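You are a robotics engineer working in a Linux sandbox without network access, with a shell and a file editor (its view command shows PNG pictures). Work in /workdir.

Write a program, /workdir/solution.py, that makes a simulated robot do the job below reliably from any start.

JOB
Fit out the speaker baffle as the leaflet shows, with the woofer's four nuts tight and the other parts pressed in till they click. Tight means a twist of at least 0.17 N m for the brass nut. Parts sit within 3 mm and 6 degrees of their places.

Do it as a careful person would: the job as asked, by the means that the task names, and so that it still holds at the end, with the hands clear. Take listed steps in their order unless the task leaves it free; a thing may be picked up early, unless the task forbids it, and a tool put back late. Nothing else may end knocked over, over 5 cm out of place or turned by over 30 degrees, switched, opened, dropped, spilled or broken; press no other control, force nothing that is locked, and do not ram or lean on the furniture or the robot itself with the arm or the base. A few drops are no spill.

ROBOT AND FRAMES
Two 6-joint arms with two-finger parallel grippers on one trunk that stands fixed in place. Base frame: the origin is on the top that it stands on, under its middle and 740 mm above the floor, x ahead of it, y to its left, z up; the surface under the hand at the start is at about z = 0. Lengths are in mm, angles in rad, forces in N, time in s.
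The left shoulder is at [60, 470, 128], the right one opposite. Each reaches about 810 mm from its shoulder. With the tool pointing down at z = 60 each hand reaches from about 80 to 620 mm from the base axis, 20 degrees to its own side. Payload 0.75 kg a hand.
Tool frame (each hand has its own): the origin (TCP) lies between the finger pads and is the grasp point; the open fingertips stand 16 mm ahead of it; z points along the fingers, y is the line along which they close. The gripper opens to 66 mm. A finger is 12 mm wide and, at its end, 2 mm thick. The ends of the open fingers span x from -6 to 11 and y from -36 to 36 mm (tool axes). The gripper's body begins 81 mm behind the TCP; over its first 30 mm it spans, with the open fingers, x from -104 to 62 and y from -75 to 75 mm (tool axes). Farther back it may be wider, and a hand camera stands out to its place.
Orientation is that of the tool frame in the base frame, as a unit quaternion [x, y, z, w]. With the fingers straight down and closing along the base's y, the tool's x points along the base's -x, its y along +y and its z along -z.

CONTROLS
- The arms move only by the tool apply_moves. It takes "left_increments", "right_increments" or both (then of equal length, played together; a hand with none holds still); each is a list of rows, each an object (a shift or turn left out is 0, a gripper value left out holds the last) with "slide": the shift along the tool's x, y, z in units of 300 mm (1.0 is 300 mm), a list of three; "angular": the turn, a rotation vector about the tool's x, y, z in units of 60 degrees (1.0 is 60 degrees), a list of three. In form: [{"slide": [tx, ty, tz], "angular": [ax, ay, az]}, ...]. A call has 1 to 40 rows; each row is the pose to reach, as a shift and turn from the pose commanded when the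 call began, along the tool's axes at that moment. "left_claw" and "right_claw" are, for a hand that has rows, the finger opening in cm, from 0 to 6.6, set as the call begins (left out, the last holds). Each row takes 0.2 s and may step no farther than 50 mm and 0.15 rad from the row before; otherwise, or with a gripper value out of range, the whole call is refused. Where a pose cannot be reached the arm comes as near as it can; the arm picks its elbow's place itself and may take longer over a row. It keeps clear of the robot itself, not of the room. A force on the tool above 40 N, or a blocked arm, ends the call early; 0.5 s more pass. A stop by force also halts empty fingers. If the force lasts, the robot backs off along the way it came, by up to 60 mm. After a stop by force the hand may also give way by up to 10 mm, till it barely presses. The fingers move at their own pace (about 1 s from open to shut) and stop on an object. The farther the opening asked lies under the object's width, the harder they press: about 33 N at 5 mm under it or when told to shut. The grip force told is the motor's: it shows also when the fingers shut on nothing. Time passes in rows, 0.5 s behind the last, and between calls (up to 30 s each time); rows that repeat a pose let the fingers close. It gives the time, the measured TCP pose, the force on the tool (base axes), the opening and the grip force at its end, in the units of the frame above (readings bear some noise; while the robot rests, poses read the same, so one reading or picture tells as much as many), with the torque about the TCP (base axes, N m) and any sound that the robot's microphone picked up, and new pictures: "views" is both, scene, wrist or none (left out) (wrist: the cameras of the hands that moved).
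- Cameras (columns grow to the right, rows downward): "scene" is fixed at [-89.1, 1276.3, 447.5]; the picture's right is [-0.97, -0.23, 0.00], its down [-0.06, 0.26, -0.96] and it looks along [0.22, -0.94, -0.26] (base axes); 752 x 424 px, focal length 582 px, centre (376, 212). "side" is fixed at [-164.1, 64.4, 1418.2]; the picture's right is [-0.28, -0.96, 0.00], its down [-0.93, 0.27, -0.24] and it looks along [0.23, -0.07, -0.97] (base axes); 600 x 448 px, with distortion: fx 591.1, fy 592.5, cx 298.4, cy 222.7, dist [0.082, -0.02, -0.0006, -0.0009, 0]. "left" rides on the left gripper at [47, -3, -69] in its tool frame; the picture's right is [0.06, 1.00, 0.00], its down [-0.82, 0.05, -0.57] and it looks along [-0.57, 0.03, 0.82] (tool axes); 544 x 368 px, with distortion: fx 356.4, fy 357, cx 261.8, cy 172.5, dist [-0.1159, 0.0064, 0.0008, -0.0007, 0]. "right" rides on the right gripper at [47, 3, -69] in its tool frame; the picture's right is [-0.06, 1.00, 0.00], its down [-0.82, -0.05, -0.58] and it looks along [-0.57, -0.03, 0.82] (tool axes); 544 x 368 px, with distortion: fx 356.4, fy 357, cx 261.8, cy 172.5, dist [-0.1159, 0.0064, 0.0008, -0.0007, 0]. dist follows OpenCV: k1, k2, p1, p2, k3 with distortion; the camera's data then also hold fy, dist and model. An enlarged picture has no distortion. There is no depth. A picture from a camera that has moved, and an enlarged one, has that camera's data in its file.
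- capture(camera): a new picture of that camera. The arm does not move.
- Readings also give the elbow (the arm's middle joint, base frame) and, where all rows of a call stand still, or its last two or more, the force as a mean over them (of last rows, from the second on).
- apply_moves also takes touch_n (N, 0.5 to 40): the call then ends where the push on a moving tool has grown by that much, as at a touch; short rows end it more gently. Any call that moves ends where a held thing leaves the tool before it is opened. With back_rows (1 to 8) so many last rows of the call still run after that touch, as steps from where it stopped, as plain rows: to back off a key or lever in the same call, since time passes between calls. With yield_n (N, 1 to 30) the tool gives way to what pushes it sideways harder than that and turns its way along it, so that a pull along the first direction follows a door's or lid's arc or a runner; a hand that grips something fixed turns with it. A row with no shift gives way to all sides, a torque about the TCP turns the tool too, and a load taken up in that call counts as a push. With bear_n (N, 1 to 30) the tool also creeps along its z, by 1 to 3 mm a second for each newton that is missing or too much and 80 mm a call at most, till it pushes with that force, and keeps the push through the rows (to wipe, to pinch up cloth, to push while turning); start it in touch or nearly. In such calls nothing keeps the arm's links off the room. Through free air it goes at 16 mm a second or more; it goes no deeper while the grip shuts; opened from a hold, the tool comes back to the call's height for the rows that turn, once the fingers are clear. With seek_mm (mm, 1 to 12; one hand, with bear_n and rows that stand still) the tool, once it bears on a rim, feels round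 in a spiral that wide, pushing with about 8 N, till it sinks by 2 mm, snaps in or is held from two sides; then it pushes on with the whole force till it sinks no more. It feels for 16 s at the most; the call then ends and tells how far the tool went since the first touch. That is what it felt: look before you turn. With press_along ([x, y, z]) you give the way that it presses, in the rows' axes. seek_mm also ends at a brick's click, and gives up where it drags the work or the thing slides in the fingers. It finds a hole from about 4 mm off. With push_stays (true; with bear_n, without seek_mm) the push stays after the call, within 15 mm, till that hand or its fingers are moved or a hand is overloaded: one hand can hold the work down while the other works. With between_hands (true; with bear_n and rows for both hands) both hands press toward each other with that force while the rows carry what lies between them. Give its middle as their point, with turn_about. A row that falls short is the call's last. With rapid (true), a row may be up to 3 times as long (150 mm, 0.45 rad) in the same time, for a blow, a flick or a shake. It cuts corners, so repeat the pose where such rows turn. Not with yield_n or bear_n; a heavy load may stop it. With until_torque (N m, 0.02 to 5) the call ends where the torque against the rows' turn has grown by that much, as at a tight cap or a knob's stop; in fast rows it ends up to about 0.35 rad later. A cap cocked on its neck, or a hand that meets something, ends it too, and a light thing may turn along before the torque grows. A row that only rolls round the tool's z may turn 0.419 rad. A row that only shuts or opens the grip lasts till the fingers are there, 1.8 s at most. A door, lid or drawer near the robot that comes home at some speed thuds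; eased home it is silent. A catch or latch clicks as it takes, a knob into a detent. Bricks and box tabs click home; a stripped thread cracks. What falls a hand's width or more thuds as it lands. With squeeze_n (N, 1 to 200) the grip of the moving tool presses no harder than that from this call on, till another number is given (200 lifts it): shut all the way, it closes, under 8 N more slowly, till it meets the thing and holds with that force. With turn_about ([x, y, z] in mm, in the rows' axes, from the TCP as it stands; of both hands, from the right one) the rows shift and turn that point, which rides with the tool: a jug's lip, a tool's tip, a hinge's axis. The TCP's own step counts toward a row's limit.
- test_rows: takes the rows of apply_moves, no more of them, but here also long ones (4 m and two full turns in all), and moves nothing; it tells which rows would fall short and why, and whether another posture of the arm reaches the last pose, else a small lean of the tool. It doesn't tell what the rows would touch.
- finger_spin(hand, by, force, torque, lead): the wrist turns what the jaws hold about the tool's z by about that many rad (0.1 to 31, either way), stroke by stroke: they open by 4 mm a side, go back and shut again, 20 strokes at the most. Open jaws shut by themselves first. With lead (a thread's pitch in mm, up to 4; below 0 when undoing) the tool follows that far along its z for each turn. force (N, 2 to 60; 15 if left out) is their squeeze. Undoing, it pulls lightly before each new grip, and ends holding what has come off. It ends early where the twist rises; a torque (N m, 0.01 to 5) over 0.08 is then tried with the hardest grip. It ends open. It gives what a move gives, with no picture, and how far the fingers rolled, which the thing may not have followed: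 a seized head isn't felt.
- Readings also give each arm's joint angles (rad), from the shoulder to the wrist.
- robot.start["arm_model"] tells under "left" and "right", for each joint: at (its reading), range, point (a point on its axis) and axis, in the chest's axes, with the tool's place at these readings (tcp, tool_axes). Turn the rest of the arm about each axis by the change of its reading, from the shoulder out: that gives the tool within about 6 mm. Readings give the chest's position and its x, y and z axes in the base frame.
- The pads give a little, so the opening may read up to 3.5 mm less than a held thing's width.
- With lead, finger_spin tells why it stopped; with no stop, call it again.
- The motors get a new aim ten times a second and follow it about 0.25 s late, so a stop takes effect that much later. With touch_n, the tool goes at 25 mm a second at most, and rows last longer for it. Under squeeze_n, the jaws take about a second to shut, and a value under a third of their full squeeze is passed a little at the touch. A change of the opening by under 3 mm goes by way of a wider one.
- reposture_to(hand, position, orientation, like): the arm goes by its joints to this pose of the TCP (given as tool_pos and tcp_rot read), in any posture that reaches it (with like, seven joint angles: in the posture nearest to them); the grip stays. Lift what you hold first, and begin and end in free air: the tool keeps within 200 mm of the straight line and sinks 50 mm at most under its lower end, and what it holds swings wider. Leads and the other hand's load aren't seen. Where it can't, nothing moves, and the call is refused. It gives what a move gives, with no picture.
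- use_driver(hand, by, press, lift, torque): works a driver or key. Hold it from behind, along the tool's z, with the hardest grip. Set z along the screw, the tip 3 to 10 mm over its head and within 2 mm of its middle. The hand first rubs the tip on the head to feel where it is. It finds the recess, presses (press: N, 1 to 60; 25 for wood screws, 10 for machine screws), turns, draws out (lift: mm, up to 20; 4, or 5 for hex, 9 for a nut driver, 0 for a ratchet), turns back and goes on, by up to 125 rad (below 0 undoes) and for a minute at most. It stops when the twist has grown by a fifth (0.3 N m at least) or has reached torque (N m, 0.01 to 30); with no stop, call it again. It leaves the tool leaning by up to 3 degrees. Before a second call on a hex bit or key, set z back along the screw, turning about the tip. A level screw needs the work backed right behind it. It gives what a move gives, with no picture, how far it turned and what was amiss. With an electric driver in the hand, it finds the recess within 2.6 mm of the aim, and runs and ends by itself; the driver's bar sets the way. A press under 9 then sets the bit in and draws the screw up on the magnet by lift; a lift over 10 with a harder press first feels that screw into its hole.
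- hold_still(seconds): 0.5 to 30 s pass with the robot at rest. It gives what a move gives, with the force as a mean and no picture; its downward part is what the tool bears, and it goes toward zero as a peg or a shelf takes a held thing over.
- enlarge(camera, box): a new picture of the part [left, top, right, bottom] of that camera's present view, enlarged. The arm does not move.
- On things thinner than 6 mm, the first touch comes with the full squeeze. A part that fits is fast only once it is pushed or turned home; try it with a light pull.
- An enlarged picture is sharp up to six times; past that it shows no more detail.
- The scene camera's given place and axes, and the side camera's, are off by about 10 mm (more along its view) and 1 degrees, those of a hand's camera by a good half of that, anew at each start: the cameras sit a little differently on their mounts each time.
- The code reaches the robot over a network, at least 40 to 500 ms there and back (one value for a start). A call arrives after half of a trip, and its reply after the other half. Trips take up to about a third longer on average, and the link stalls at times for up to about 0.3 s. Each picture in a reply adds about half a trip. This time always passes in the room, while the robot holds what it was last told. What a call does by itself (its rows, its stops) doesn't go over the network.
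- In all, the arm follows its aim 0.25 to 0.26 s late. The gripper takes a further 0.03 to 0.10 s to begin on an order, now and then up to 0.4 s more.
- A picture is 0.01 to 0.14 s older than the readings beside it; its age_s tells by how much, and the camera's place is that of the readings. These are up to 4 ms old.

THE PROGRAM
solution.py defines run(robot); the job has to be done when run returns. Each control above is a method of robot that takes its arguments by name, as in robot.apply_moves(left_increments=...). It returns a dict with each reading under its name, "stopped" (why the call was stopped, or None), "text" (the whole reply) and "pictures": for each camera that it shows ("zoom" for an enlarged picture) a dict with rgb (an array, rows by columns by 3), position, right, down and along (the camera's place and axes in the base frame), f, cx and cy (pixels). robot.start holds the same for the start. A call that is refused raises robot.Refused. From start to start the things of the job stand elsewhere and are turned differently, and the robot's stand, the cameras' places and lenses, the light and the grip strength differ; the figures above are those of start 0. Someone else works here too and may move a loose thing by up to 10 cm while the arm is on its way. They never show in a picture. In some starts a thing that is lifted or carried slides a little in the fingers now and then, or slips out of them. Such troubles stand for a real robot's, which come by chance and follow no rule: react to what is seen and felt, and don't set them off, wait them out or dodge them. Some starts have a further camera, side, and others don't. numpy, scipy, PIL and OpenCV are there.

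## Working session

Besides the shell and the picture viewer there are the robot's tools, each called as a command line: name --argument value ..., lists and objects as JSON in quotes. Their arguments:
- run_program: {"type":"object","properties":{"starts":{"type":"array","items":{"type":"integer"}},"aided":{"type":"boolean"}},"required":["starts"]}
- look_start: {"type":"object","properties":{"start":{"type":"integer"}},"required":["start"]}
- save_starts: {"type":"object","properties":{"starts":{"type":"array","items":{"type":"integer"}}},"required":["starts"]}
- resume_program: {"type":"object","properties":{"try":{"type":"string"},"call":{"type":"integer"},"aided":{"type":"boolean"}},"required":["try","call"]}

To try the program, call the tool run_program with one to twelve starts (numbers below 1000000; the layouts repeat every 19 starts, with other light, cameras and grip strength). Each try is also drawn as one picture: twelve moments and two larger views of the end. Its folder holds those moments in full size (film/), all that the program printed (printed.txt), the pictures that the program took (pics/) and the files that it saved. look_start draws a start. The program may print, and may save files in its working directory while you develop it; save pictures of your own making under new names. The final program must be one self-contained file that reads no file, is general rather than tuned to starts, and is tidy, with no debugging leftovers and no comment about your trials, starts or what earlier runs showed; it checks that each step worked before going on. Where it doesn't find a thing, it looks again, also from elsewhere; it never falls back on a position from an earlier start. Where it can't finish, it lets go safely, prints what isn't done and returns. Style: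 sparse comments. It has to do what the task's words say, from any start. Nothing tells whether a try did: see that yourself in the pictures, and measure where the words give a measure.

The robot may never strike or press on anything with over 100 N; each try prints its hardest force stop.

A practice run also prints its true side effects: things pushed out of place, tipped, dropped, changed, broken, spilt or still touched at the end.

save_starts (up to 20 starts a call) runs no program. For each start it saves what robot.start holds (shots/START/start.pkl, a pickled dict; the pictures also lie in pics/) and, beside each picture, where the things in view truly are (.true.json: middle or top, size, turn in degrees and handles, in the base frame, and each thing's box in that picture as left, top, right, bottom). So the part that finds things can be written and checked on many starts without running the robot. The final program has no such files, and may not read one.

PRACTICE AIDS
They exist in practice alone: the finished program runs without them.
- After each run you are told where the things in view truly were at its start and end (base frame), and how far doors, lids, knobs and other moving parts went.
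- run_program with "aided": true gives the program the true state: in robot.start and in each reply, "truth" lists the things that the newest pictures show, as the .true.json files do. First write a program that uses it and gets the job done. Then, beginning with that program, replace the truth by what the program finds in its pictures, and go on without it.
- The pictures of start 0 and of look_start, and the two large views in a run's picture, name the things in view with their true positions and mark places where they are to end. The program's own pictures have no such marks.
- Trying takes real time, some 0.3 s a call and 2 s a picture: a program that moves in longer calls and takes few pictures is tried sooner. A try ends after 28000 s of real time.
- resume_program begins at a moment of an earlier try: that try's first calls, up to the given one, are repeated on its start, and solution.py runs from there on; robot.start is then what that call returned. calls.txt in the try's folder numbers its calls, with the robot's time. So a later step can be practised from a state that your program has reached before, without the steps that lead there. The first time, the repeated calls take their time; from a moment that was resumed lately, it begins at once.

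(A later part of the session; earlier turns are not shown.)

```bash
cd /workdir; cat src/h_plan.py src/i_hands.py
```

```text
Pick = namedtuple('Pick', 'cost arm grasp width opening lean')
Plan = namedtuple('Plan', 'cost arm grasp width opening goal final')


def cheapest(plans):
    return min((plan for plan in plans if plan.cost < math.inf), key=lambda plan: plan.cost, default=None)


def toppled(grasp, lean):
    """The orientation of a part laid on its side so that this grasp comes from above."""
    return spin(grasp.R[:, 1] * -np.sign(lean) * math.pi / 2)


class Planner:
    """Chooses the arm and grasp for a part, and whether it goes straight to its slot or is first set down."""

    LEANS = (0, -12, 12, -24, 24, -40, 40, -50, 50, -65, 65, -90, 90, -128, 128, -140, 140, 180)

    def __init__(self, bench, arms):
        self.bench, self.arms, self.failed = bench, arms, []

    def effort(self, arm, tool, opening, skip):
        """How awkward that pose of the tool is."""
        if tool.axis[2] > -0.45 or (room := self.bench.clearance(arm, tool, opening, skip)) < 0.5:
            return math.inf
        pinch, overload = self.bench.pinch(tool), arm.overload(tool, skip)
        if pinch > 25 or overload > 20 or self.bench.clearance(arm, tool.shifted(UP * 15 - tool.axis * 35), opening, skip) < 0.5:
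            return math.inf
        q, leeway = arm.solve(tool), self.bench.leeway(tool @ gripper_points(min(opening, OPEN))).min()
        repeats = sum(norm(tool.minus(other) * (1, 1, 1, 60, 60, 60)) < 25 for other in self.failed)
        return (3 / min(room, 8) + np.interp(pinch, (-7, 3, 25), (0, 4, 6)) + np.interp(overload, (-45, 0, 20), (0, 2.2, 7))
                + max(20 - leeway, 0) / 15 + 1.5 * repeats + 0.2 * abs(q[5]) + 0.3 * abs(q[3]) + 0.45 / (q[2] - arm.linkage.crank) ** 2)

    def lifted(self, part, grasp, width):
        """The grasp, raised till the open fingertips clear what the part lies on."""
        lowest = min((part.pose @ grasp @ finger_points(width + 14, side, [0]))[:, 2].min() for side in (-1, 1))
        return grasp.shifted(part.pose.R[2] * max(0, part.bounds(0)[:, 2].min() + 2 - lowest))

    def grasp(self, part, turn, width, lean):
        """The tool's pose in the part's frame."""
        kind, R = part.kind, aim(turn * DEG, lean * DEG)
        if abs(lean) <= 24:
            bite = min(kind.height - kind.tips - abs(lean) * 0.1, 24) / 2
            return Pose(R, UP * (kind.tips + abs(lean) * 0.1 + bite) - R @ vec(2, 0, TIP - bite))
        middle = UP * (kind.height * 1.2 + kind.tips) / 2.2
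        grasp = Pose(R, middle - R @ vec(3, 0, TIP - min(kind.height * 0.35, 9)))
        return self.lifted(part, self.lifted(Thing(kind, Pose(toppled(grasp, lean))), grasp, width), width)

    def grasps(self, part):
        """Grasps, each with the jaws' width and its lean: across the part's axis, by its ends if it lies on its side,
        and by the crossover board's large socket, which serves only to move that board."""
        kind, axis = part.kind, part.pose.axis
        for (turn, width), lean in itertools.product(kind.grips, self.LEANS):
            slope = abs(part.pose.R[2] @ aim(turn * DEG)[:, 1])
            if slope < (0.55 if abs(lean) <= 24 else 0.3) and (width != 12 or abs(lean) <= 12):
                yield self.grasp(part, turn, width, lean), width, lean
        if abs(axis[2]) < 0.3 and kind.height < 45:
            for side, lean in itertools.product((-1, 1), (0, -20, 20)):
                R = aim(math.atan2(axis[1], axis[0]) + side * math.pi / 2, lean * DEG)
                grasp = part.pose.inv() @ Pose(R, part.middle - R @ vec(3, 0, TIP - 4))
                yield self.lifted(part, grasp, kind.height), kind.height, 90
        if kind is CROSSOVER:
            for R in (aim(-math.pi / 2), aim(math.pi / 2)):
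                yield Pose(R, vec(0, -19, PLATE + 1.5) - R @ vec(4, 0, TIP)), 28.2, 30

    def picks(self, part):
        """The best pick of each family that leads to the same choice of placings."""
        picks, best = [], {}
        for (grasp, width, lean), arm in itertools.product(self.grasps(part), self.arms):
            shifts = (0, -10, 10) if part.kind is RESISTOR and width < 40 else (0,)
            for shift, gap in itertools.product(shifts, (14, 7)):
                tool = part.pose @ grasp.shifted(EX * shift)
                effort = self.effort(arm, tool, width + gap, part)
                cost = (effort + min(abs(lean), 36) / 15 + abs(tool.R[2, 1]) * (1 if abs(lean) <= 24 else 4)
                        + (width == 40) + 1.5 * (gap < 14) + 0.15 * abs(shift))
                picks.append(Pick(cost, arm, grasp.shifted(EX * shift), width, width + gap, lean))
                if effort < 2 or not arm.reaches(tool):
                    break
        for pick in sorted(picks, key=lambda pick: pick.cost):
            tool, turn = part.pose @ pick.grasp, math.atan2(pick.grasp.R[1, 1], pick.grasp.R[0, 1]) + 0.01
            family = pick.arm, pick.lean, pick.width, round(turn % part.kind.period / DEG) if part.kind.period else 0
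            if pick.cost < math.inf and family not in best and (self.bench.pinch(tool) < -15 or pick.arm.admits(tool)):
                best[family] = pick
        return list(best.values())

    def placing(self, pick, part, goals, frame=None):
        """The best of these goals for a part held so; they are final if they are given in a carrier's frame."""
        efforts = [self.effort(pick.arm, (frame or Pose()) @ goal @ pick.grasp, pick.width + 10, part) for goal in goals]
        return Plan(pick.cost + min(efforts), *pick[1:5], goals[np.argmin(efforts)], frame is not None)

    def fitting(self, pick, part, slot):
        turns = np.arange(0, 2 * math.pi - 0.01, part.kind.period or 15 * DEG)
        return self.placing(pick, part, [slot.place @ flat(0, 0, 0, turn) for turn in turns], self.bench.carrier(slot).pose)

    def direct(self, part, slot, picks):
        plans = [self.fitting(pick, part, slot) for pick in picks if abs(pick.lean) <= (12 if part.kind is NUT else 24)]
        return cheapest(plans)

    def plan(self, part, slot):
        picks = self.picks(part)
        direct = self.direct(part, slot, picks)
        if direct and direct.cost < 4.5:
            return direct
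        ease = {arm: min(self.fitting(Pick(abs(lean) / 15, arm, self.grasp(part, turn, width, lean), width, OPEN, lean), part, slot).cost
                         for turn, width in part.kind.grips[:2] for lean in ((0,) if part.kind is NUT else (0, -12, 12)))
                for arm in self.arms}
        finisher = min(ease, key=ease.get)
        relay = self.relay(part, picks, finisher, self.bench.carrier(slot).pose @ slot.place.p)
        if direct and (not relay or direct.cost < relay.cost + ease[finisher] + 2 * part.moves):
            return direct
        if not relay:
            raise Setback('there is no way to grasp the %s' % part.kind.name)
        return relay

    def relay(self, part, picks, finisher, target):
        """Stands the part up, or else lays it down, within reach of the arm that is to fit it."""
        kind, plans = part.kind, []
        spots = sorted(self.bench.spots(part, finisher), key=lambda spot: norm(spot - part.middle) + 0.7 * norm(spot - target)
                       + 2 * max(0, spot[0] - target[0] + 60) + 3 * max(0, finisher.span(spot) - 480))
        for standing in (True, False):
            if any(plan.cost < 7 for plan in plans):
                break
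            for pick in [pick for pick in picks if (abs(pick.lean) <= 50) == standing][:4]:
                tipped = np.eye(3) if standing else part.pose.R if abs(pick.grasp.R[2, 1]) > 0.9 else toppled(pick.grasp, pick.lean)
                near = [spot for spot in spots if 200 < pick.arm.span(spot) < 560][:120]
                for rank, spot in enumerate(near[::len(near) // 15 + 1]):
                    goals = [resting(kind, spin(UP * yaw) @ tipped, *spot) for yaw in np.arange(12) * 30 * DEG]
                    goals = [goal for goal in goals if self.bench.takes(part, goal) and (standing or self.raisable(pick.arm, part, goal))]
                    if goals:
                        plan = self.placing(pick, part, goals)
                        plans.append(plan._replace(cost=plan.cost + 0.1 * rank + 2.5 * (1 + part.moves) * (not standing)))
                        if plan.cost < pick.cost + 1.4:
                            break
        return cheapest(plans)

    def raisable(self, arm, part, pose):
        """Whether a part laid down like this can be stood up from there."""
        laid = Thing(part.kind, untwisted(part.kind, pose))
        tools = [(laid.pose @ self.grasp(laid, turn, width, -50), width) for turn, width in part.kind.grips]
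        return any(abs(tool.R[2, 1]) < 0.12 and self.effort(arm, tool, width + 14, part) < 3.5 for tool, width in tools)

    def touch(self, part, point, opening):
        """The arm and the upright pose that best bring the fingertips to a point of a fitted part."""
        turns = [turn * DEG for turn, width in part.kind.grips if width == part.kind.grips[0][1]]
        tools = [part.pose @ Pose(aim(turn), point - aim(turn) @ vec(4, 0, TIP)) for turn in turns]
        choices = [(self.effort(arm, tool, opening, part), arm, tool) for arm in self.arms for tool in tools]
        cost, arm, tool = min(choices, key=lambda choice: choice[0])
        if cost == math.inf:
            raise Setback('the %s is out of reach' % part.kind.name)
        return arm, tool


Shot = namedtuple('Shot', 'arm q picture')


class Hands:
    """Brings one hand at a time over the bench, to work or to look."""

    def __init__(self, arms, bench):
        self.arms, self.bench, self.out = arms, bench, list(arms)

    def travel(self, arm, goal, **args):
        """Goes there by the straightest and lowest way that has room."""
        step = goal.minus(arm.tool)
        if norm(step[:2]) < 25 and norm(step[3:]) < 0.2:
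            return arm.line(goal, rest=2, **args)
        best, path = -math.inf, None
        for bow, level in itertools.product((0, 70, -70, 140), range(85 if self.bench.parts else 165, 246, 40)):
            with contextlib.suppress(Setback):
                up, across, down = arm.crossing(goal, level, bow)
                room = min(min(self.bench.room(tool @ arm.bulk(), arm.load), 25 - arm.overload(tool, arm.load))
                           for tool in map(arm.tool_at, across))
                if room > best + 2:
                    best, path = room, up + across + down
            if best > 14:
                break
        if best < 0:
            raise Setback('the %s hand has no way there' % arm.side)
        arm.follow(path, rest=2, **args)

    def park(self, arm):
        self.travel(arm, Pose(aim(0, 20 * DEG), arm.linkage.shoulder * (1, 0.93, 0) + (210, 0, 250)), claw=OPEN)
        self.out.remove(arm)

    def go(self, arm, goal, **args):
        for other in [other for other in self.out if other is not arm]:
            self.park(other)
        self.out = [arm]
        self.travel(arm, goal, **args)

    def shoot(self, arm, tools):
        """Takes a picture from each pose, the nearest first."""
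        tools, shots = list(tools), []
        while tools:
            tool = min(tools, key=lambda tool: np.abs((arm.solve(tool) - arm.q) * (1.5, 1, 1, 1, 1, 1)).max())
            tools.remove(tool)
            with contextlib.suppress(Setback):
                self.go(arm, tool, claw=OPEN)
                shots.append(Shot(arm, arm.q, arm.picture()))
        return shots

    def stations(self, arm, heights):
        """Poses from which the hand's camera looks down on the bench."""
        for heading, radius, roll, lean, z in itertools.product(
                np.arange(-135, 136, 15) * DEG, range(140, 541, 80), (0, 90, -90, 150, -150), (10, 28), heights):
            R = aim(heading + roll * DEG, lean * DEG)
            eye = arm.linkage.shoulder * (1, 1, 0) + (radius * math.cos(heading), radius * math.sin(heading), z)
            tool = Pose(R, eye - R @ arm.eye.p)
            if eye[0] > 60 and self.bench.clearance(arm, tool) > 25:
                yield tool

    def coverage(self, points, times, heights):
        """For each arm, poses that together show each point so many times."""
        choices, seen, ease = [], [], []
        for arm in self.arms:
            view = arm.view(arm.lens, opening=OPEN)
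            view.blind = cv2.dilate(view.blind, np.ones((41, 41)))
            for tool in self.stations(arm, heights):
                view.pose = tool @ arm.eye
                rays = view.pose.p - points
                choices.append((arm, tool))
                seen.append(view.sees(view.pixels(points), 22) & (np.hypot(*rays[:, :2].T) < 0.8 * rays[:, 2]))
                ease.append(1 / (1 + 0.25 * abs(arm.solve(tool)[5])))
        seen, ease, need = np.array(seen, np.float32), np.array(ease), np.full(len(points), float(times))
        chosen = {arm: [] for arm in self.arms}
        while (gain := seen @ need ** 2 * ease).max() > 0.012 * len(points):
            arm, tool = choices[gain.argmax()]
            chosen[arm].append(tool)
            need = np.maximum(need - seen[gain.argmax()], 0)
            ease *= [other is not arm or norm(pose.minus(tool) * (1, 1, 1, 60, 60, 60)) > 70 for other, pose in choices]
        return chosen

    def circle(self, arm, point):
        """Four poses that show the point from postures as unlike as can be."""
        tools = [arm.viewpoint(point, aim(yaw * DEG, lean * DEG), distance)
                 for yaw, lean, distance in itertools.product(range(0, 360, 30), (-25, -5, 15, 35), (240, 320, 400))]
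        postures = [(tool, arm.solve(tool)) for tool in tools if arm.lowest(tool) > 125 and self.bench.clearance(arm, tool) > 30]
        postures = sorted([p for p in postures if abs(p[1][5]) < 2.2], key=lambda p: norm(p[0].p - point))[:60]
        chosen = sorted(postures, key=lambda p: norm(p[1] - arm.q))[:1]
        for _ in range(3 if chosen else 0):
            chosen.append(max(postures, key=lambda p: min(norm((p[1] - q) * (2, 2, 2, 1, 1, 0.5)) for _, q in chosen)))
        return [tool for tool, _ in chosen]

    def outlook(self, arm, thing, like=None):
        """The best pose for a close look at a part, one that shows an end of it; like is the orientation to keep near."""
        distance = 125 + 1.5 * thing.kind.size
        choices = [aim(yaw * DEG, lean * DEG) for yaw, lean in itertools.product(range(-180, 180, 20), range(-36, 37, 12))]
        found = []
        for R, far in itertools.product(choices + ([] if like is None else [like]), (0, 70)):
            tool = arm.viewpoint(thing.middle, R, distance + far, 12 * DEG)
            steep = angle_between(tool @ arm.eye.p - thing.middle, UP)
            if steep < 50 * DEG and arm.reaches(tool):
                turn = abs(arm.solve(tool)[5]) * 0.2 if like is None else norm(rotvec_of(R @ like.T)) * 0.5
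                found.append((abs(steep - 20 * DEG) + turn + far / 100 + 5 * max(0, 0.5 - thing.facing(tool @ arm.eye.p)), tool))
        tools = (tool for _, tool in sorted(found, key=lambda f: f[0]))
        return next((tool for tool in tools if self.bench.clearance(arm, tool) > 12 and self.bench.pinch(tool) < -8), None)
```

```bash
cd /workdir; cat src/j_scout.py
```

```text
def distinct(poses, count, angle=0.3):
    """The first few poses that are turned unlike each other."""
    chosen = []
    for pose in poses:
        if len(chosen) < count and all(norm(pose.minus(other)[3:]) > angle for other in chosen):
            chosen.append(pose)
    return chosen


class Mosaic:
    """Views of the bench laid over each other, without the things that are known."""

    CELL, HALF = 3, 210

    def __init__(self, views, bench):
        self.views, self.centre = views, bench.board.pose.p + UP * 22
        steps = np.arange(-self.HALF, self.HALF + 1) * self.CELL
        self.grid = self.centre + np.stack(np.broadcast_arrays(steps, steps[:, None], 0), -1)
        self.allowed = bench.holds(self.grid.reshape(-1, 3)).reshape(self.grid.shape[:2])
        self.layers, self.masks = [], []
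        for view in views:
            colours, seen = view.plan(np.log(view.rgb.astype(np.float32) + 12), self.centre, self.HALF, self.CELL)
            slant = np.linalg.norm((self.grid - view.pose.p)[..., :2], axis=2) / (view.pose.p[2] - 22)
            seen = cv2.erode(np.float32(seen & (slant < 1.2) & self.allowed), np.ones((3, 3)))
            free = np.dstack([seen] * 3)
            usual = cv2.blur(colours * free, (45, 45)) / (cv2.blur(free, (45, 45)) + 1e-4)
            gx, gy = cv2.Sobel(colours, -1, 1, 0) / 8, cv2.Sobel(colours, -1, 0, 1) / 8
            scale = (gx * gx + gy * gy).sum(2) + 0.015
            layer = np.dstack([colours - usual, (gy * gy - gx * gx).sum(2) / scale, -2 * (gx * gy).sum(2) / scale, seen])
            self.layers.append((seen > 0, (layer * np.exp(-2 * slant ** 2)[..., None])[seen > 0].astype(np.float16)))
            self.masks.append(np.uint8(seen))
        for x, y, r, z0, z1 in bench.fixtures.rods:
            self.hide(np.vstack([vec(x, y, z) + COMPASS * (r + 5) for z in (z0, min(z1, 170))]))
        for box in bench.tubs.blocks:
            self.hide(bench.board.pose @ np.array(list(itertools.product(*zip(box[:3], box[3:])))))
        self.hide(bench.leaflet.pose @ np.array([(x, -4, z) for x in (-214, 214) for z in (0, 200)]))

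    def hide(self, points):
        for view, mask in zip(self.views, self.masks):
            hull = cv2.convexHull((cast(points, view.pose.p, self.centre) / self.CELL + self.HALF).round().astype(np.int32))
            cv2.fillConvexPoly(mask, hull, 0)
            cv2.polylines(mask, [hull], True, 0, 3)

    def leads(self, kind):
        """Places that have that kind's colour and outline; the likeliest first."""
        total = np.zeros((*self.allowed.shape, 6), np.float32)
        for (seen, layer), mask in zip(self.layers, self.masks):
            total[seen] += layer * mask[seen][:, None]
        mean = total[..., :5] / (total[..., 5:] + 0.1)
        size, ridges, score = kind.size / self.CELL, cv2.GaussianBlur(mean[..., 3:], (0, 0), 0.6), 0
        for R in attitudes(kind):
            stencil = stencil_of(kind.rough, resting(kind, R, 0, 0, 0), vec(1, 2, 3000), UP * 22, round(size * 1.3) + 2, self.CELL)
            score = np.maximum(score, sum(cv2.filter2D(ridges[..., i], -1, stencil[..., i]) for i in (0, 1)) / -stencil[..., 2].sum())
        score *= np.clip(cv2.GaussianBlur(mean[..., :3] @ np.float32(kind.tint), (0, 0), size * 0.3) + 0.4, 0, 1) * self.allowed
        peaks = np.argwhere((score == cv2.dilate(score, np.ones((round(size + 5) | 1,) * 2))) & (score > 0.02))
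        return sorted(((self.grid[y, x], score[y, x] * 0.15) for y, x in peaks), key=lambda lead: -lead[1])


class Scout:
    """Finds the things on the bench with the hands' cameras."""

    FACE = np.array([(x, y, PANEL) for x in range(-150, 151, 20) for y in range(-85, 86, 17) if math.hypot(x + 82, y) > 56])
    PLAINEST_FIRST = (WOOFER, CROSSOVER, LARGE_COIL, SMALL_COIL, TWEETER, NUT, LARGE_CAPACITOR, RESISTOR, SMALL_CAPACITOR, PORT)

    def __init__(self, hands):
        self.hands, self.arms, self.bench = hands, hands.arms, hands.bench
        self.false_leads, self.dropped = [], False

    def spot_baffle(self, view, near=None):
        """The baffle's pose as this view shows it, or None."""
        centre = (near @ (UP * PANEL)) if near else view.ground(view.centre - (0, 50), BOARD_TOP + PANEL)[0]
        yaws = near.yaw + np.arange(-9, 10, 3) * DEG if near else np.arange(0, 360, 4) * DEG
        poses = slide([view], BAFFLE, [flat(*centre[:2], BOARD_TOP, yaw) for yaw in yaws], centre, 120 if near else 260, 4)
        fits = [view.fit(self.bench.assembly, pose, (16, 10, 6, 4, 3), trust_of(25, 4)) for pose in poses[:4]]
        fit = max(fits, key=merit)
        red, green, blue = view.colours(fit.pose @ self.FACE).T
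        tan = (red - blue > 0.4) & (red > green) & (red - green < 0.55)
        return fit if fit.share > 0.55 and fit.count > 160 and tan.sum() > max(15, len(tan) / 4) else None

    def find_baffle(self):
        shots = [Shot(arm, arm.q, arm.picture()) for arm in self.arms]
        strip = np.array(list(itertools.product(range(160, 441, 20), range(-400, 401, 20), [BOARD_TOP + PANEL])))
        for heights in ((380, 330), (300,), ()):
            fits = [fit for arm, q, picture in shots if (fit := self.spot_baffle(arm.view(picture, q)))]
            if fits:
                pose = max(fits, key=merit).pose
                self.bench.baffle = Thing(BAFFLE, flat(*pose.p[:2], BOARD_TOP, pose.yaw))
                self.bench.lay_board(flat(*pose.p[:2], 0, -math.pi / 2))
                return
            if heights:
                shots = [shot for arm, tools in self.hands.coverage(strip, 1, heights).items() for shot in self.hands.shoot(arm, tools)]
        raise Setback('the baffle was not found')

    def find_baffle_again(self):
        baffle = self.bench.baffle
        for arm in sorted(self.arms, key=lambda arm: arm not in self.hands.out):
            for tool in self.hands.circle(arm, baffle.pose @ (UP * PANEL)):
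                for _, q, picture in self.hands.shoot(arm, [tool]):
                    view = arm.view(picture, q)
                    if fit := self.spot_baffle(view, baffle.pose) or self.spot_baffle(view):
                        x, y, _ = view.ground(view.pixels(fit.pose.p), BOARD_TOP)[0]
                        log(' baffle again', vec(x, y, BOARD_TOP) - baffle.pose.p, fit.share, fit.count, truth(baffle))
                        return self.bench.move_baffle(flat(x, y, BOARD_TOP, fit.pose.yaw))

    def place_of(self, thing, views, reach):
        """The pose of the board or the leaflet, from a guess."""
        poses = [thing.pose.nudged(vec(0, 0, 0, 0, 0, turn * DEG)) for turn in np.arange(-12, 12.1, 1.5)]
        pose = slide(views, thing.kind, poses, thing.pose.p + UP * 6, reach, 4)[0]
        others = [(BAFFLE.shape, self.bench.baffle.pose)]
        for spans in ((10, 6), (5, 4)):
            fits = [view.fit(thing.kind.alone, pose, spans, trust_of((4, 4, 1), (0.1, 0.1, 0.5)), others) for view in views]
            pose = consensus(pose, fits, trust_of((5, 5, 0.001), (0.001, 0.001, 1)))
        log(thing.kind.name, pose.p, pose.yaw / DEG, sum(fit.share * fit.count for fit in fits) / sum(fit.count for fit in fits))
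        return pose if sum((fit.share - 0.45) * fit.count for fit in fits) > 0 else thing.pose

    def match(self, views, kind, point):
        """The part of that kind that best explains the views near a point, and how well."""
        cage = point + COMPASS * (kind.size * 0.7 + 8)
        views = sorted(views, key=lambda view: norm((view.pose.p - point) * (1.6, 1.6, 1)) / (view.sees(view.pixels(cage)).mean() + 0.01) ** 2)
        views = [view for view in views[:3] if view.sees(view.pixels(cage)).mean() > 0.6]
        if not views:
            return None, 0
        poses = [resting(kind, R, *point[:2], self.bench.ground(point)) for R in attitudes(kind) if R[2, 2] > -0.5]
        poses = slide(views, kind, poses, poses[0] @ (UP * kind.height / 2), 14 + kind.size / 2, 1.5 if kind.size < 40 else 2.5)
        best, others = (None, 0, -math.inf), self.bench.screens(point, [])
        for pose in distinct(poses, 7):
            fits = [view.fit([(kind.rough, Pose())], pose, (6, 4, 3), trust_of(4, 4), others) for view in views]
            share = sum(fit.share * fit.count for fit in fits) / max(sum(fit.count for fit in fits), 1)
            total = sum(merit(fit) for fit in fits)
            if total > best[2] and not all(view.discoloured(kind, fit.pose) for view, fit in zip(views, fits)):
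                best = Thing(kind, consensus(pose, fits, trust_of((9, 9, 0.5), (0.3, 0.3, 5)))), share, total
        return best[:2]

    def recognise(self, view, part, reach):
        """The fit of a part near where it is thought to be: flat on any side, across a ledge, or perched on the baffle."""
        kind, middle = part.kind, part.middle
        heights = self.bench.ground(middle + COMPASS * (kind.size + 6))
        turns = list(attitudes(kind, 2.5)) if kind.size < 40 else [spin(UP * (part.pose.yaw + turn * DEG)) for turn in range(-6, 7, 3)]
        families = [([resting(kind, R, *middle[:2], ground) for R in turns], 0.7, 0.4, 1.0) for ground in set(heights)]
        if np.ptp(heights):
            ledge = unit(np.cross(heights @ COMPASS, UP))
            families.append(([resting(kind, spin(ledge * lean * DEG) @ R, *middle[:2], heights.min())
                              for R in turns if R[2, 2] > -0.5 for lean in range(12 if kind.size < 25 else 6, 37, 6)], 0.7, 3, 0.9))
        if heights[-1] > BOARD_TOP:
            families += [([resting(kind, spin(way * lean * DEG) @ part.pose.R, *middle[:2], heights[-1] + up)
                           for way in COMPASS for lean in (10, 22, 34)], 3, 4, 0.8) for up in (1, 8, 15)]
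        others, rated = self.bench.screens(middle, [part]), []
        for poses, rise, play, odds in families:
            for pose in distinct(slide([view], kind, poses, middle, reach, max(0.8, kind.size / 40)), 10, 0.3 if odds == 1 else 0.08):
                fit = view.fit(kind.alone, pose, (12, 8, 5, 4), trust_of((6, 6, rise), (play, play, 8)), others)
                sunk = -BOARD.shape.distance(self.bench.board.pose.inv() @ fit.pose @ kind.shape.points).min()
                rating = merit(fit, 0.5 if kind is RESISTOR else 0.33)
                rated.append((rating * odds * (1 if pose.tilt < 1 else 0.85) * (1 if sunk < 3 else 0.5), fit))
        fit = max(rated, key=lambda r: r[0])[1]
        log(' recognise', kind.name, 'moved', Thing(kind, fit.pose).middle - middle, 'foot', fit.pose.p, 'tilt', fit.pose.tilt / DEG, fit.share, fit.count)
        draw(view, [(kind.alone, fit.pose, others)], 'see' + kind.name)
        return fit

    def missing(self):
        wanted = [slot.kind for slot in STEPS]
        for part in self.bench.parts:
            wanted.remove(part.kind)
        return wanted

    def identify(self, views, kinds, doubt=0.0):
        """Adds the parts of these kinds that the views show."""
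        bench, mosaic = self.bench, Mosaic(views, self.bench)
        for thing in bench.parts + [bench.baffle]:
            if not self.dropped or thing.kind not in (BAFFLE, CROSSOVER):
                mosaic.hide(thing.pose @ thing.kind.shape.points)
        for kind in [kind for kind in self.PLAINEST_FIRST if kind in kinds]:
            found = []
            for point, score in mosaic.leads(kind)[:kinds.count(kind) + (2 if kind.size > 40 else 6 if kind is PORT else 4)]:
                part, share = self.match(views, kind, point)
                if part and share > 0.38:
                    x, y, _ = bench.board.pose.inv() @ part.middle
                    on_label = x < -260 and abs(y + 113) < kind.size + 4 and (kind is RESISTOR or part.pose.tilt > 1)
                    misled = sum(other is kind and norm(place - part.middle) < 20 for other, place in self.false_leads)
                    found.append((share + 1.5 * score - 0.2 * on_label - 0.25 * misled, part))
            log(' candidates', kind.name, [(round(m, 2), p.middle.round().tolist(), round(p.pose.tilt / DEG)) for m, p in sorted(found, key=lambda f: -f[0])][:kinds.count(kind) + 2])
            for rating, part in sorted(found, key=lambda f: -f[0]):
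                apart = all(other.kind.shape.distance(other.pose.inv() @ part.middle[None])[0] > 3 for other in bench.things)
                if rating > 0.6 + doubt and apart and kind in self.missing():
                    bench.parts.append(part)
                    mosaic.hide(part.pose @ kind.shape.points)

    def sweep(self, points, heights):
        poses = self.hands.coverage(points, 2, heights)
        arms = sorted(self.arms, key=lambda arm: arm not in self.hands.out)
        return [arm.view(picture, q) for arm in arms for _, q, picture in self.hands.shoot(arm, poses[arm])]

    def find_again(self, part):
        """Forgets a part that is not where it should be, and looks around that place."""
        self.bench.parts.remove(part)
        self.false_leads.append((part.kind, part.middle))
        area = self.bench.area(14)
        near = area[np.linalg.norm((area - part.middle)[:, :2], axis=1) < 125]
        if len(near) and (views := self.sweep(near, (300, 340))):
            self.identify(views, [part.kind], 0.1)

    def find_rest(self, heights):
        """Looks over the whole bench anew."""
        views = self.sweep(self.bench.area(20), heights)
        self.bench.parts = self.bench.fitted
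        self.identify(views, self.missing())

    def survey(self):
        """Calibrates the arms on the baffle and finds the things."""
        self.find_baffle()
        baffle, shots, sights = self.bench.baffle, [], []
        for arm, tools in self.hands.coverage(self.bench.area(20), 2, (380, 320)).items():
            own = self.hands.shoot(arm, tools + self.hands.circle(arm, baffle.pose @ vec(-10, 0, PANEL)))
            arm.find_fingers([shot.picture for shot in own] + [arm.lens])
            for _, q, picture in own:
                view = arm.view(picture, q)
                if view.sees(view.pixels(baffle.pose @ self.FACE)).mean() > 0.35 and (fit := self.spot_baffle(view, baffle.pose)):
                    sights.append(sight_of(arm, q, view, fit))
            shots += own
        log('sights', [s.arm.side[0] for s in sights], 'shots', [s.arm.side[0] for s in shots])
        if any(sum(sight.arm is arm for sight in sights) < 2 for arm in self.arms):
            raise Setback('the baffle was seen too seldom')
        baffle.pose = calibrate(self.arms, sights, baffle.pose)
        views = [arm.view(picture, q) for arm, q, picture in shots]
        self.bench.lay_board(self.place_of(self.bench.board, views, 140))
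        self.bench.leaflet.pose = self.place_of(self.bench.leaflet, views, 80)
        self.identify(views, self.missing())
```

```bash
cd /workdir; cat src/k_fit.py src/l_job.py
```

```text
class Porter:
    """Picks parts up and sets them down."""

    def __init__(self, scout, planner):
        self.scout, self.planner, self.hands, self.bench = scout, planner, scout.hands, scout.bench
        self.way_back = None

    def inspect(self, part, arm, like):
        """Finds the part's exact pose from close by, and tells how clearly it shows."""
        least = {PORT: 0.42, NUT: 0.45, SMALL_CAPACITOR: 0.42, RESISTOR: 0.55}.get(part.kind, 0.5)
        for last in (False, True):
            outlooks = ((other, self.hands.outlook(other, part, like)) for other in sorted(self.hands.arms, key=lambda other: other is not arm))
            viewer, tool = next((outlook for outlook in outlooks if outlook[1]), (None, None))
            if not tool:
                break
            self.hands.go(viewer, tool, claw=OPEN)
            view = viewer.look(part.bounds(20))
            fit = self.scout.recognise(view, part, 20)
            log('  truth', truth(part), now())
            if fit.share < least or fit.count < 80 or view.discoloured(part.kind, fit.pose):
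                break
            part.pose = untwisted(part.kind, fit.pose)
            if last or part.facing(view.pose.p) > 0.33:
                return fit.share
        self.scout.find_again(part)
        raise Setback('the %s is not where it was' % part.kind.name)

    def prepare(self, part, slot):
        """A plan for the part, made after a look with the arm that is to take it."""
        picks = self.planner.picks(part)
        plan, seen_by = self.planner.direct(part, slot, picks) or next(iter(picks), None), None
        for _ in range(2):
            arm = plan.arm if plan else min(self.hands.arms, key=lambda arm: norm(arm.linkage.shoulder - part.middle))
            if arm is not seen_by:
                share = self.inspect(part, arm, (part.pose @ plan.grasp).R if plan else None)
                plan, seen_by = self.planner.plan(part, slot), arm
        log(part.kind.name, plan.arm.side, 'final' if plan.final else 'relay', plan.cost, 'lean', 180 - plan.grasp.tilt / DEG, 'to', plan.goal.p, 'tilt', plan.goal.tilt / DEG, 't', now())
        return plan, share

    def pick(self, part, plan, share):
        arm, kind, tool = plan.arm, part.kind, part.pose @ plan.grasp
        back = -tool.axis * (((tool.p - part.pose @ kind.shape.points) @ tool.axis).max() + TIP + 10)
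        self.planner.failed.append(tool)
        self.hands.go(arm, tool.shifted(back), claw=plan.opening)
        view = arm.look()
        poses = [part.pose] + slide([view], kind, [part.pose], part.middle, 7, max(0.6, kind.size / 40))
        others = self.bench.screens(part.middle, [part])
        fit = max((view.fit(kind.alone, pose, (10, 7, 5), trust_of((2, 2, 1), (0.3, 0.3, 1.5)), others) for pose in poses), key=merit)
        log(' before grasp', fit.pose.minus(part.pose) * (1, 1, 1, 57, 57, 57), fit.share, fit.count, truth(part))
        draw(view, [(kind.alone, fit.pose, others)], 'pre' + kind.name)
        if fit.count > 20 and fit.share < max(0.3, 0.55 * share):
            raise Setback('the %s has moved' % kind.name)
        part.pose, tool = fit.pose, fit.pose @ plan.grasp
        arm.settle(tool.shifted(back), 2.5)
        arm.line(tool, 7)
        if arm.settle(tool, 1.5) > 4:
            raise Setback('the hand does not get down to the %s' % kind.name)
        arm.grip(0)
        log(' gripped', arm.opening, 'of', plan.width, tool.minus(arm.tool)[:3], felt(arm))
        if abs(arm.opening - plan.width + 1) > 4:
            arm.grip(plan.width + 4)
            raise Setback('the fingers missed the %s' % kind.name)
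        self.planner.failed.pop()
        held = arm.tool.inv() @ part.pose
        R = swing(held.R @ plan.grasp.R[:, 1], EY) @ held.R
        arm.load, arm.held = part, Pose(R, held @ (UP * kind.height / 2) * (1, 0, 1) - R[:, 2] * kind.height / 2)
        self.way_back = plan._replace(goal=part.pose)
        arm.line(arm.tool.shifted(UP * 18), 8, rest=0)

    def check_load(self, arm, view):
        """Sees how the part sits in the fingers; tells whether it shows there."""
        kind, tool = arm.load.kind, arm.tool
        trust, pose = trust_of((2, 0.7, 2), (1, 3, 1), tool.R), tool @ arm.held
        fit = view.fit(kind.alone, pose, (14, 8, 5, 4), trust)
        for enough, n in ((0.55, 1), (0.46, 2)):
            if fit.share < enough:
                for x, z, turn in itertools.product(range(-n, n + 1), range(-1, 2 * n + 1), range(-n, n + 1)):
                    slid = tool @ Pose(spin(EY * turn * 14 * DEG), (5 * x, 0, 4 * z)) @ arm.held
                    fit = max(fit, view.fit(kind.alone, slid, (14, 8, 5, 4), trust), key=lambda fit: fit.share * min(fit.count, 40))
        log(' in hand', (tool.inv() @ fit.pose).minus(arm.held) * (1, 1, 1, 57, 57, 57), (tool.inv() @ fit.pose).p, fit.share, fit.count, arm.opening)
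        if fit.share > 0.38:
            arm.held = tool.inv() @ fit.pose
        arm.load.pose = tool @ arm.held
        return fit.share > 0.38

    def release(self, arm, opening):
        if arm.force[2] > 18:
            arm.relax()
        arm.relax(claw=opening)
        if arm.opening < min(opening, OPEN) - 3:
            arm.grip(opening)
        arm.load = None
        arm.line(arm.tool.shifted(UP * 15 - arm.tool.axis * 35), 12)

    def set_down(self, plan):
        arm, part = plan.arm, plan.arm.load
        points, opening = part.kind.shape.points, min(plan.opening, plan.width + 10)

        def tool():
            righted = plan.goal @ arm.held.inv()
            return righted if self.bench.clearance(arm, righted, opening, part) > 0 else plan.goal @ plan.grasp

        self.hands.go(arm, tool().shifted(UP * 22))
        self.check_load(arm, arm.look())
        lower = (tool() @ arm.held @ points)[:, 2].min() - (plan.goal @ points)[:, 2].min() + 1.5
        arm.line(tool().shifted(-UP * lower), 5, bear=0)
        part.pose = untwisted(part.kind, arm.tool @ arm.held)
        log(' set down', part.pose.p - plan.goal.p, felt(arm))
        self.release(arm, opening)

    def recover(self):
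        """Leaves the hands empty and raised."""
        for arm in list(self.hands.out):
            for _ in range(3):
                with contextlib.suppress(Setback):
                    self.put_back(arm)
            arm.load = None
            with contextlib.suppress(Setback):
                arm.relax(claw=arm.opening + 8)
                arm.line(arm.raised(arm.tool, 100), 12)

    def put_back(self, arm):
        if part := arm.load:
            arm.grip(0)
            if arm.opening > 5:
                return self.set_down(self.way_back)
            x, y, _ = below = arm.tool @ arm.held @ (UP * part.kind.height / 2)
            part.pose = resting(part.kind, self.way_back.goal.R, x, y, self.bench.ground(below))
            arm.load, self.scout.dropped = None, True
            log(' DROPPED', part.kind.name, below)


class Fitter:
    """Puts parts into their slots and makes them fast."""

    # The fingers' opening and the point for pressing a part in with the fingertips, where that is not its top with shut fingers.
    BUTTONS = {PORT: (29.5, (0, 0, 66)), CROSSOVER: (41, (0, -3, PLATE)), LARGE_COIL: (0, (0, -14, 22)), SMALL_COIL: (12, (0, 0, 18))}

    def __init__(self, porter):
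        self.porter, self.planner, self.hands, self.bench = porter, porter.planner, porter.hands, porter.bench
        self.least_share = 0.38

    @property
    def clicks(self):
        return sum(arm.snaps - arm.pops for arm in self.hands.arms)

    @staticmethod
    def home(kind, clicked, force):
        """Whether to stop pressing; a firm push near an end of the crossover board would lever it off."""
        return clicked and (kind in COILS or kind is RESISTOR or force > 12)

    def sight(self, view, slot):
        """Updates the baffle's pose so that it is exact at the slot."""
        bench, carrier = self.bench, self.bench.carrier(slot)
        on_baffle = carrier.seat or Pose()
        point = carrier.pose @ slot.place.p
        others = bench.screens(point, [bench.baffle] + [part for part in bench.fitted if part.kind is not NUT])
        spans, play = ((7, 5, 3), 0.4) if any(arm.load and arm.load.kind in BULKY for arm in self.hands.arms) else ((14, 8, 5, 4), 1)
        rough = view.fit(bench.assembly, bench.baffle.pose, spans, trust_of(vec(2.5, 2.5, 1) * play, vec(0.3, 0.3, 0.7) * play), others)
        if rough.count > 50 and rough.share < self.least_share:
            self.least_share *= 0.9
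            log(' CARRIER LOST', rough.share, rough.count)
            draw(view, [(bench.assembly, rough.pose, others)], 'lost' + slot.kind.name)
            raise Astray('the baffle is not where it was')
        bench.move_baffle(rough.pose)
        others = bench.screens(point, [carrier])
        fit = view.fit(carrier.kind.alone, carrier.pose, (4, 3), trust_of((0.7, 0.7, 0.3), (0.1, 0.1, 0.3)), others)
        exact, level = fit.pose @ slot.place.p, flat(0, 0, 0, (fit.pose @ on_baffle.inv()).yaw)
        bench.move_baffle(level.shifted(exact - level @ on_baffle @ slot.place.p))
        log(' carrier', exact - point, 'yaw', level.yaw / DEG, 'z', bench.baffle.pose.p[2], rough.share, rough.count, fit.share, fit.count)
        draw(view, [(carrier.kind.alone, fit.pose, others)] + [(a.load.kind.alone, a.load.pose, ()) for a in self.hands.arms if a.load], 'hover' + slot.kind.name)

    def preview(self, slot, plan):
        """Sights the slot with the empty hand, from where a bulky part will hide it."""
        tool = self.bench.carrier(slot).pose @ plan.goal @ plan.grasp
        self.hands.go(plan.arm, plan.arm.raised(tool.shifted(UP * (slot.travel + 30)), 85), claw=OPEN)
        self.sight(plan.arm.look(), slot)

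    def insert(self, slot, plan):
        """Puts the held part into its slot and lets go of it."""
        arm, part, carrier = plan.arm, plan.arm.load, self.bench.carrier(slot)
        planned = (carrier.pose @ plan.goal @ plan.grasp).R

        def goal(height):
            place = carrier.pose @ plan.goal @ flat(0, 0, height, twist / part.kind.radius)
            if part.kind.period:
                return place @ arm.held.inv()
            R = swing(planned @ arm.held.axis, UP) @ planned
            return Pose(R, place.p - R @ arm.held.p)

        for twist, height in ((0, 30), (1.2, 15), (-1.2, 15)):
            self.hands.go(arm, goal(slot.travel + height))
            for close in (False, True):
                if close:
                    arm.line(goal(slot.travel + 13), 8)
                view = arm.look()
                if not self.porter.check_load(arm, view):
                    raise Setback('the %s does not show in the fingers' % part.kind.name)
                if close or part.kind not in BULKY:
                    self.sight(view, slot)
                if self.bench.clearance(arm, goal(0), plan.width + 4, part) < -0.5:
                    raise Setback('the %s sits askew in the fingers' % part.kind.name)
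            log(' hover', arm.tool.p - goal(0).p, goal(0).minus(arm.tool)[3:] * 57, felt(arm))
            if self.sink(arm, slot, goal(0)):
                part.seat = (carrier.seat or Pose()) @ (plan.goal if part.kind.period else slot.place)
                self.bench.move_baffle(self.bench.baffle.pose)
                with contextlib.suppress(Setback):
                    self.porter.release(arm, plan.width + 10)
                arm.load = None
                return
            arm.relax()
            arm.line(arm.tool.shifted(UP * (goal(slot.travel + 6).p - arm.tool.p)), 4)
        self.planner.failed.append(goal(0))
        raise Setback('the %s does not go in' % part.kind.name)

    def sink(self, arm, slot, goal):
        """Lowers the part till it rests or clicks, feeling for the hole if it stands on the rim; tells whether it is in.
        Coils are let go on their posts, since a hand that holds a seated coil pries the crossover board off."""
        end = slot.travel - 6 if slot.kind in COILS else -3
        rim = max(slot.travel - 4.5, 2) + 3 * (slot.kind in CAPACITORS)
        most = 4 if slot.kind in UNCLIPPED + COILS else 10 if slot.kind is RESISTOR else 22
        snaps, sought = arm.snaps, False
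        for force in arm.descend(goal, slot.travel):
            height = arm.tool.p[2] - goal.p[2]
            clicked = arm.snaps > snaps and height < 4
            if arm.opening < 5:
                raise Setback('the %s has slipped out' % slot.kind.name)
            if height < end or height < rim and force > most or self.home(slot.kind, clicked, force):
                return True
            if height > rim and force > 11 and not clicked:
                if sought:
                    return False
                arm.relax()
                arm.feel_in()
                sought = True
                log('  sought', arm.tool.p - goal.p, felt(arm))
        return height < rim

    def review(self, arm, slot, part, sure=False):
        """Looks whether a fitted part is in its place, and tells how far over that it stands."""
        view = arm.look()
        self.sight(view, slot)
        trust = trust_of((0.5, 0.5, 1.5), 6) if part.kind in CAPACITORS else trust_of((0.5, 0.5, 3), 0.5)
        fit = view.fit(part.kind.alone, part.pose, (12, 9, 6, 4), trust, self.bench.screens(part.middle, [part]))
        height = fit.pose.p[2] - part.pose.p[2]
        part.askew = part.kind in CAPACITORS and fit.pose.tilt > 3.5 * DEG
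        log(' review', part.pose.inv() @ fit.pose.p, 'tilt', fit.pose.tilt / DEG, fit.share, fit.count, truth(part), truth(self.bench.baffle))
        draw(view, [(part.kind.alone, fit.pose, ())], 'review' + part.kind.name)
        if not sure and (fit.share < 0.48 or height > 5 or view.discoloured(part.kind, fit.pose)):
            part.seat, part.turned, self.porter.scout.dropped = None, 0.0, True
            raise Setback('the %s is not in its place' % part.kind.name)
        return height

    def press(self, slot, part):
        """Presses on a fitted part with the fingertips till it clicks."""
        opening, point = self.BUTTONS.get(part.kind, (0, UP * part.kind.height))
        arm, tool = self.planner.touch(part, point, opening)
        on_part, snaps = part.pose.inv() @ tool, arm.snaps
        self.hands.go(arm, tool.shifted(UP * 30), claw=max(opening, 30))
        height = max(self.review(arm, slot, part), 0)
        tool = part.pose @ on_part
        arm.line(tool.shifted(UP * (height + 13)), 8, claw=opening, rest=3)
        for force in arm.descend(tool, height + 2):
            if force > 22 or arm.tool.p[2] < tool.p[2] + (2.5 if self.home(part.kind, arm.snaps > snaps, force) else -6):
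                break
        arm.relax()
        arm.line(arm.tool.shifted(UP * 35), 8)
        if part.askew:
            arm.grip(30)
            self.review(arm, slot, part, sure=True)

    def screw(self, slot, nut):
        """Runs a nut down its stud by strokes of the wrist, then tightens it."""
        play = 29
        arm, tool = self.planner.touch(nut, UP * 3.5, play)

        def grasp(off_axis=0.0):
            R = swing(arm.tool.axis, -UP) @ arm.tool.R
            return Pose(R, nut.pose @ (UP * 3.5) - R @ vec(off_axis, 0, TIP))

        rolls = [(self.bench.clearance(arm, tool @ flat(0, 0, 0, roll - arm.solve(tool)[5]), play + 6, nut) > 0, roll)
                 for roll in np.linspace(-2.8, 2.8, 29)]
        free = max(([roll for _, roll in run] for clear, run in itertools.groupby(rolls, lambda r: r[0]) if clear), key=len, default=[0])
        first, last = free[0], free[-1]
        if last - first < 1.5:
            self.planner.failed.append(tool)
            raise Setback('there is no room to turn the nut')
        self.hands.go(arm, tool.shifted(UP * 30), claw=play)
        self.review(arm, slot, nut)
        arm.line(grasp(), 7)
        log(' screw', arm.side, first, last, now())
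        snug, stops, slips = False, 0, 0
        for stroke in range(round(110 / (last - first)) + 12):
            arm.roll(max(first, min(arm.q[5], last - 1.2) - 0.2) if snug else first, 0.41, 2, claw=play)
            if snug:
                height = self.review(arm, slot, nut, sure=True)
            arm.settle(grasp(2.5 * snug), 1.2 if snug else 1.6, 1)
            start = arm.q[5]
            log('  stroke from', arm.tool.p - grasp().p, 'q5', start, felt(arm))
            if snug:
                stopped = arm.roll(start + 1.1, 0.05, 5, claw=0, until_torque=max(0.2, 0.28 - 0.02 * slips))
            else:
                if stroke % 9 == 0:
                    arm.grip(0)
                    arm.push(5)
                stopped = arm.roll(last, 0.41 if nut.turned < 30 else 0.2, 4, claw=0, until_torque=0.12)
            nut.turned += arm.q[5] - start
            log('  tighten' if snug else '  turn', nut.turned, arm.tool.p - grasp().p, 'q5', arm.q[5], felt(arm))
            if stroke % 9 == 0:
                arm.relax()
            if arm.opening < 8:
                raise Setback('the nut is not between the fingers')
            stops = stops + 1 if 'torque' in stopped else 0
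            slips += snug and not stops and nut.turned > 36
            snug = stops > 0
            if stops == 3:
                if nut.turned > 30 or height < -2.5:
                    return self.porter.release(arm, play)
                arm.roll(first, 0.2, 0)
                nut.turned, snug, stops = 0.0, False, 0
        raise Setback('the nut does not come tight')


class Job:
    """Works through the leaflet's steps."""

    def __init__(self, robot):
        arms = [Arm(robot, side) for side in ('left', 'right')]
        self.bench = Bench(arms)
        self.hands = Hands(arms, self.bench)
        self.scout = Scout(self.hands)
        self.porter = Porter(self.scout, Planner(self.bench, arms))
        self.fitter = Fitter(self.porter)
        self.placed, self.done, self.unheard = {}, set(), 0
        self.heights = itertools.cycle([(300, 260), (400, 350), (340,)])

    def persist(self, tries, step, *args):
        for tries_left in range(tries - 1, -1, -1):
            try:
                return step(*args)
            except Setback as setback:
                log('SETBACK', setback, now(), last_text())
                self.porter.recover()
                if isinstance(setback, Astray):
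                    self.scout.find_baffle_again()
                if not tries_left:
                    raise

    def place(self, slot):
        """Takes a part to its slot, by way of other places if need be."""
        if not self.bench.loose(slot.kind):
            self.scout.find_rest(next(self.heights))
        target = self.bench.carrier(slot).pose @ slot.place.p
        part = min(self.bench.loose(slot.kind), key=lambda part: norm(part.middle - target), default=None)
        if not part:
            raise Setback('the %s was not found' % slot.kind.name)
        for _ in range(4):
            plan, share = self.porter.prepare(part, slot)
            if plan.final and part.kind in BULKY:
                self.fitter.preview(slot, plan)
            self.porter.pick(part, plan, share)
            if plan.final:
                return self.fit(slot, part, plan)
            self.porter.set_down(plan)
            part.moves += 1
        raise Setback('the %s cannot be brought to its place' % slot.kind.name)

    def fit(self, slot, part, plan):
        clicks = self.fitter.clicks
        self.fitter.insert(slot, plan)
        with contextlib.suppress(Astray):
            self.fitter.review(plan.arm, slot, part, sure=self.fitter.clicks > clicks)
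        return part

    def clipped(self):
        return [slot for slot, part in self.placed.items() if part.seat and slot.kind not in UNCLIPPED]

    def clicks_missing(self):
        return max(len(self.clipped()) - self.fitter.clicks, 0)

    def secure(self):
        """Presses parts again if they lean or while a click is missing: first the latest and what carries it, then the others."""
        slots = self.clipped()[::-1]
        for slot in (slots[:1] + [slot for slot in slots[1:] if slot.kind is CROSSOVER]) * 2 + slots[1:]:
            part = self.placed[slot]
            if part.seat and (part.askew or self.clicks_missing() > self.unheard):
                with contextlib.suppress(Setback):
                    self.persist(1, self.fitter.press, slot, part)
        self.unheard = self.clicks_missing()

    def step(self, slot):
        if slot not in self.placed or not self.placed[slot].seat:
            self.placed.pop(slot, None)
            self.done.discard(slot)
            self.placed[slot] = self.place(slot)
        if slot.kind is NUT:
            self.fitter.screw(slot, self.placed[slot])
        self.secure()
        self.done.add(slot)
        log('DONE', slot.kind.name, 'clicks', self.fitter.clicks, now())

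    def undone(self):
        return [slot for slot in STEPS if slot not in self.done or not self.placed[slot].seat]

    def work(self):
        self.persist(3, self.scout.survey)
        if self.scout.missing():
            self.scout.find_rest(next(self.heights))
        log('surveyed', now(), 'missing', [kind.name for kind in self.scout.missing()], survey_report(self))
        for _ in range(len(STEPS) + 4):
            if self.undone():
                self.persist(12, self.step, self.undone()[0])
            elif self.unheard:
                self.unheard = 0
                self.secure()

    def stand_clear(self):
        for arm in list(self.hands.out):
            with contextlib.suppress(Setback):
                self.persist(2, self.hands.park, arm)


def run(robot):
    job = Job(robot)
    try:
        job.work()
    except Setback as setback:
        print('Stopped, because %s.' % setback)
    job.stand_clear()
    if job.undone():
        print('Not done: %s.' % ', '.join(slot.kind.name for slot in job.undone()))
    elif job.clicks_missing():
        print('All parts are in, but not all were heard to click.')
    else:
        print('The baffle is fitted out.')
```

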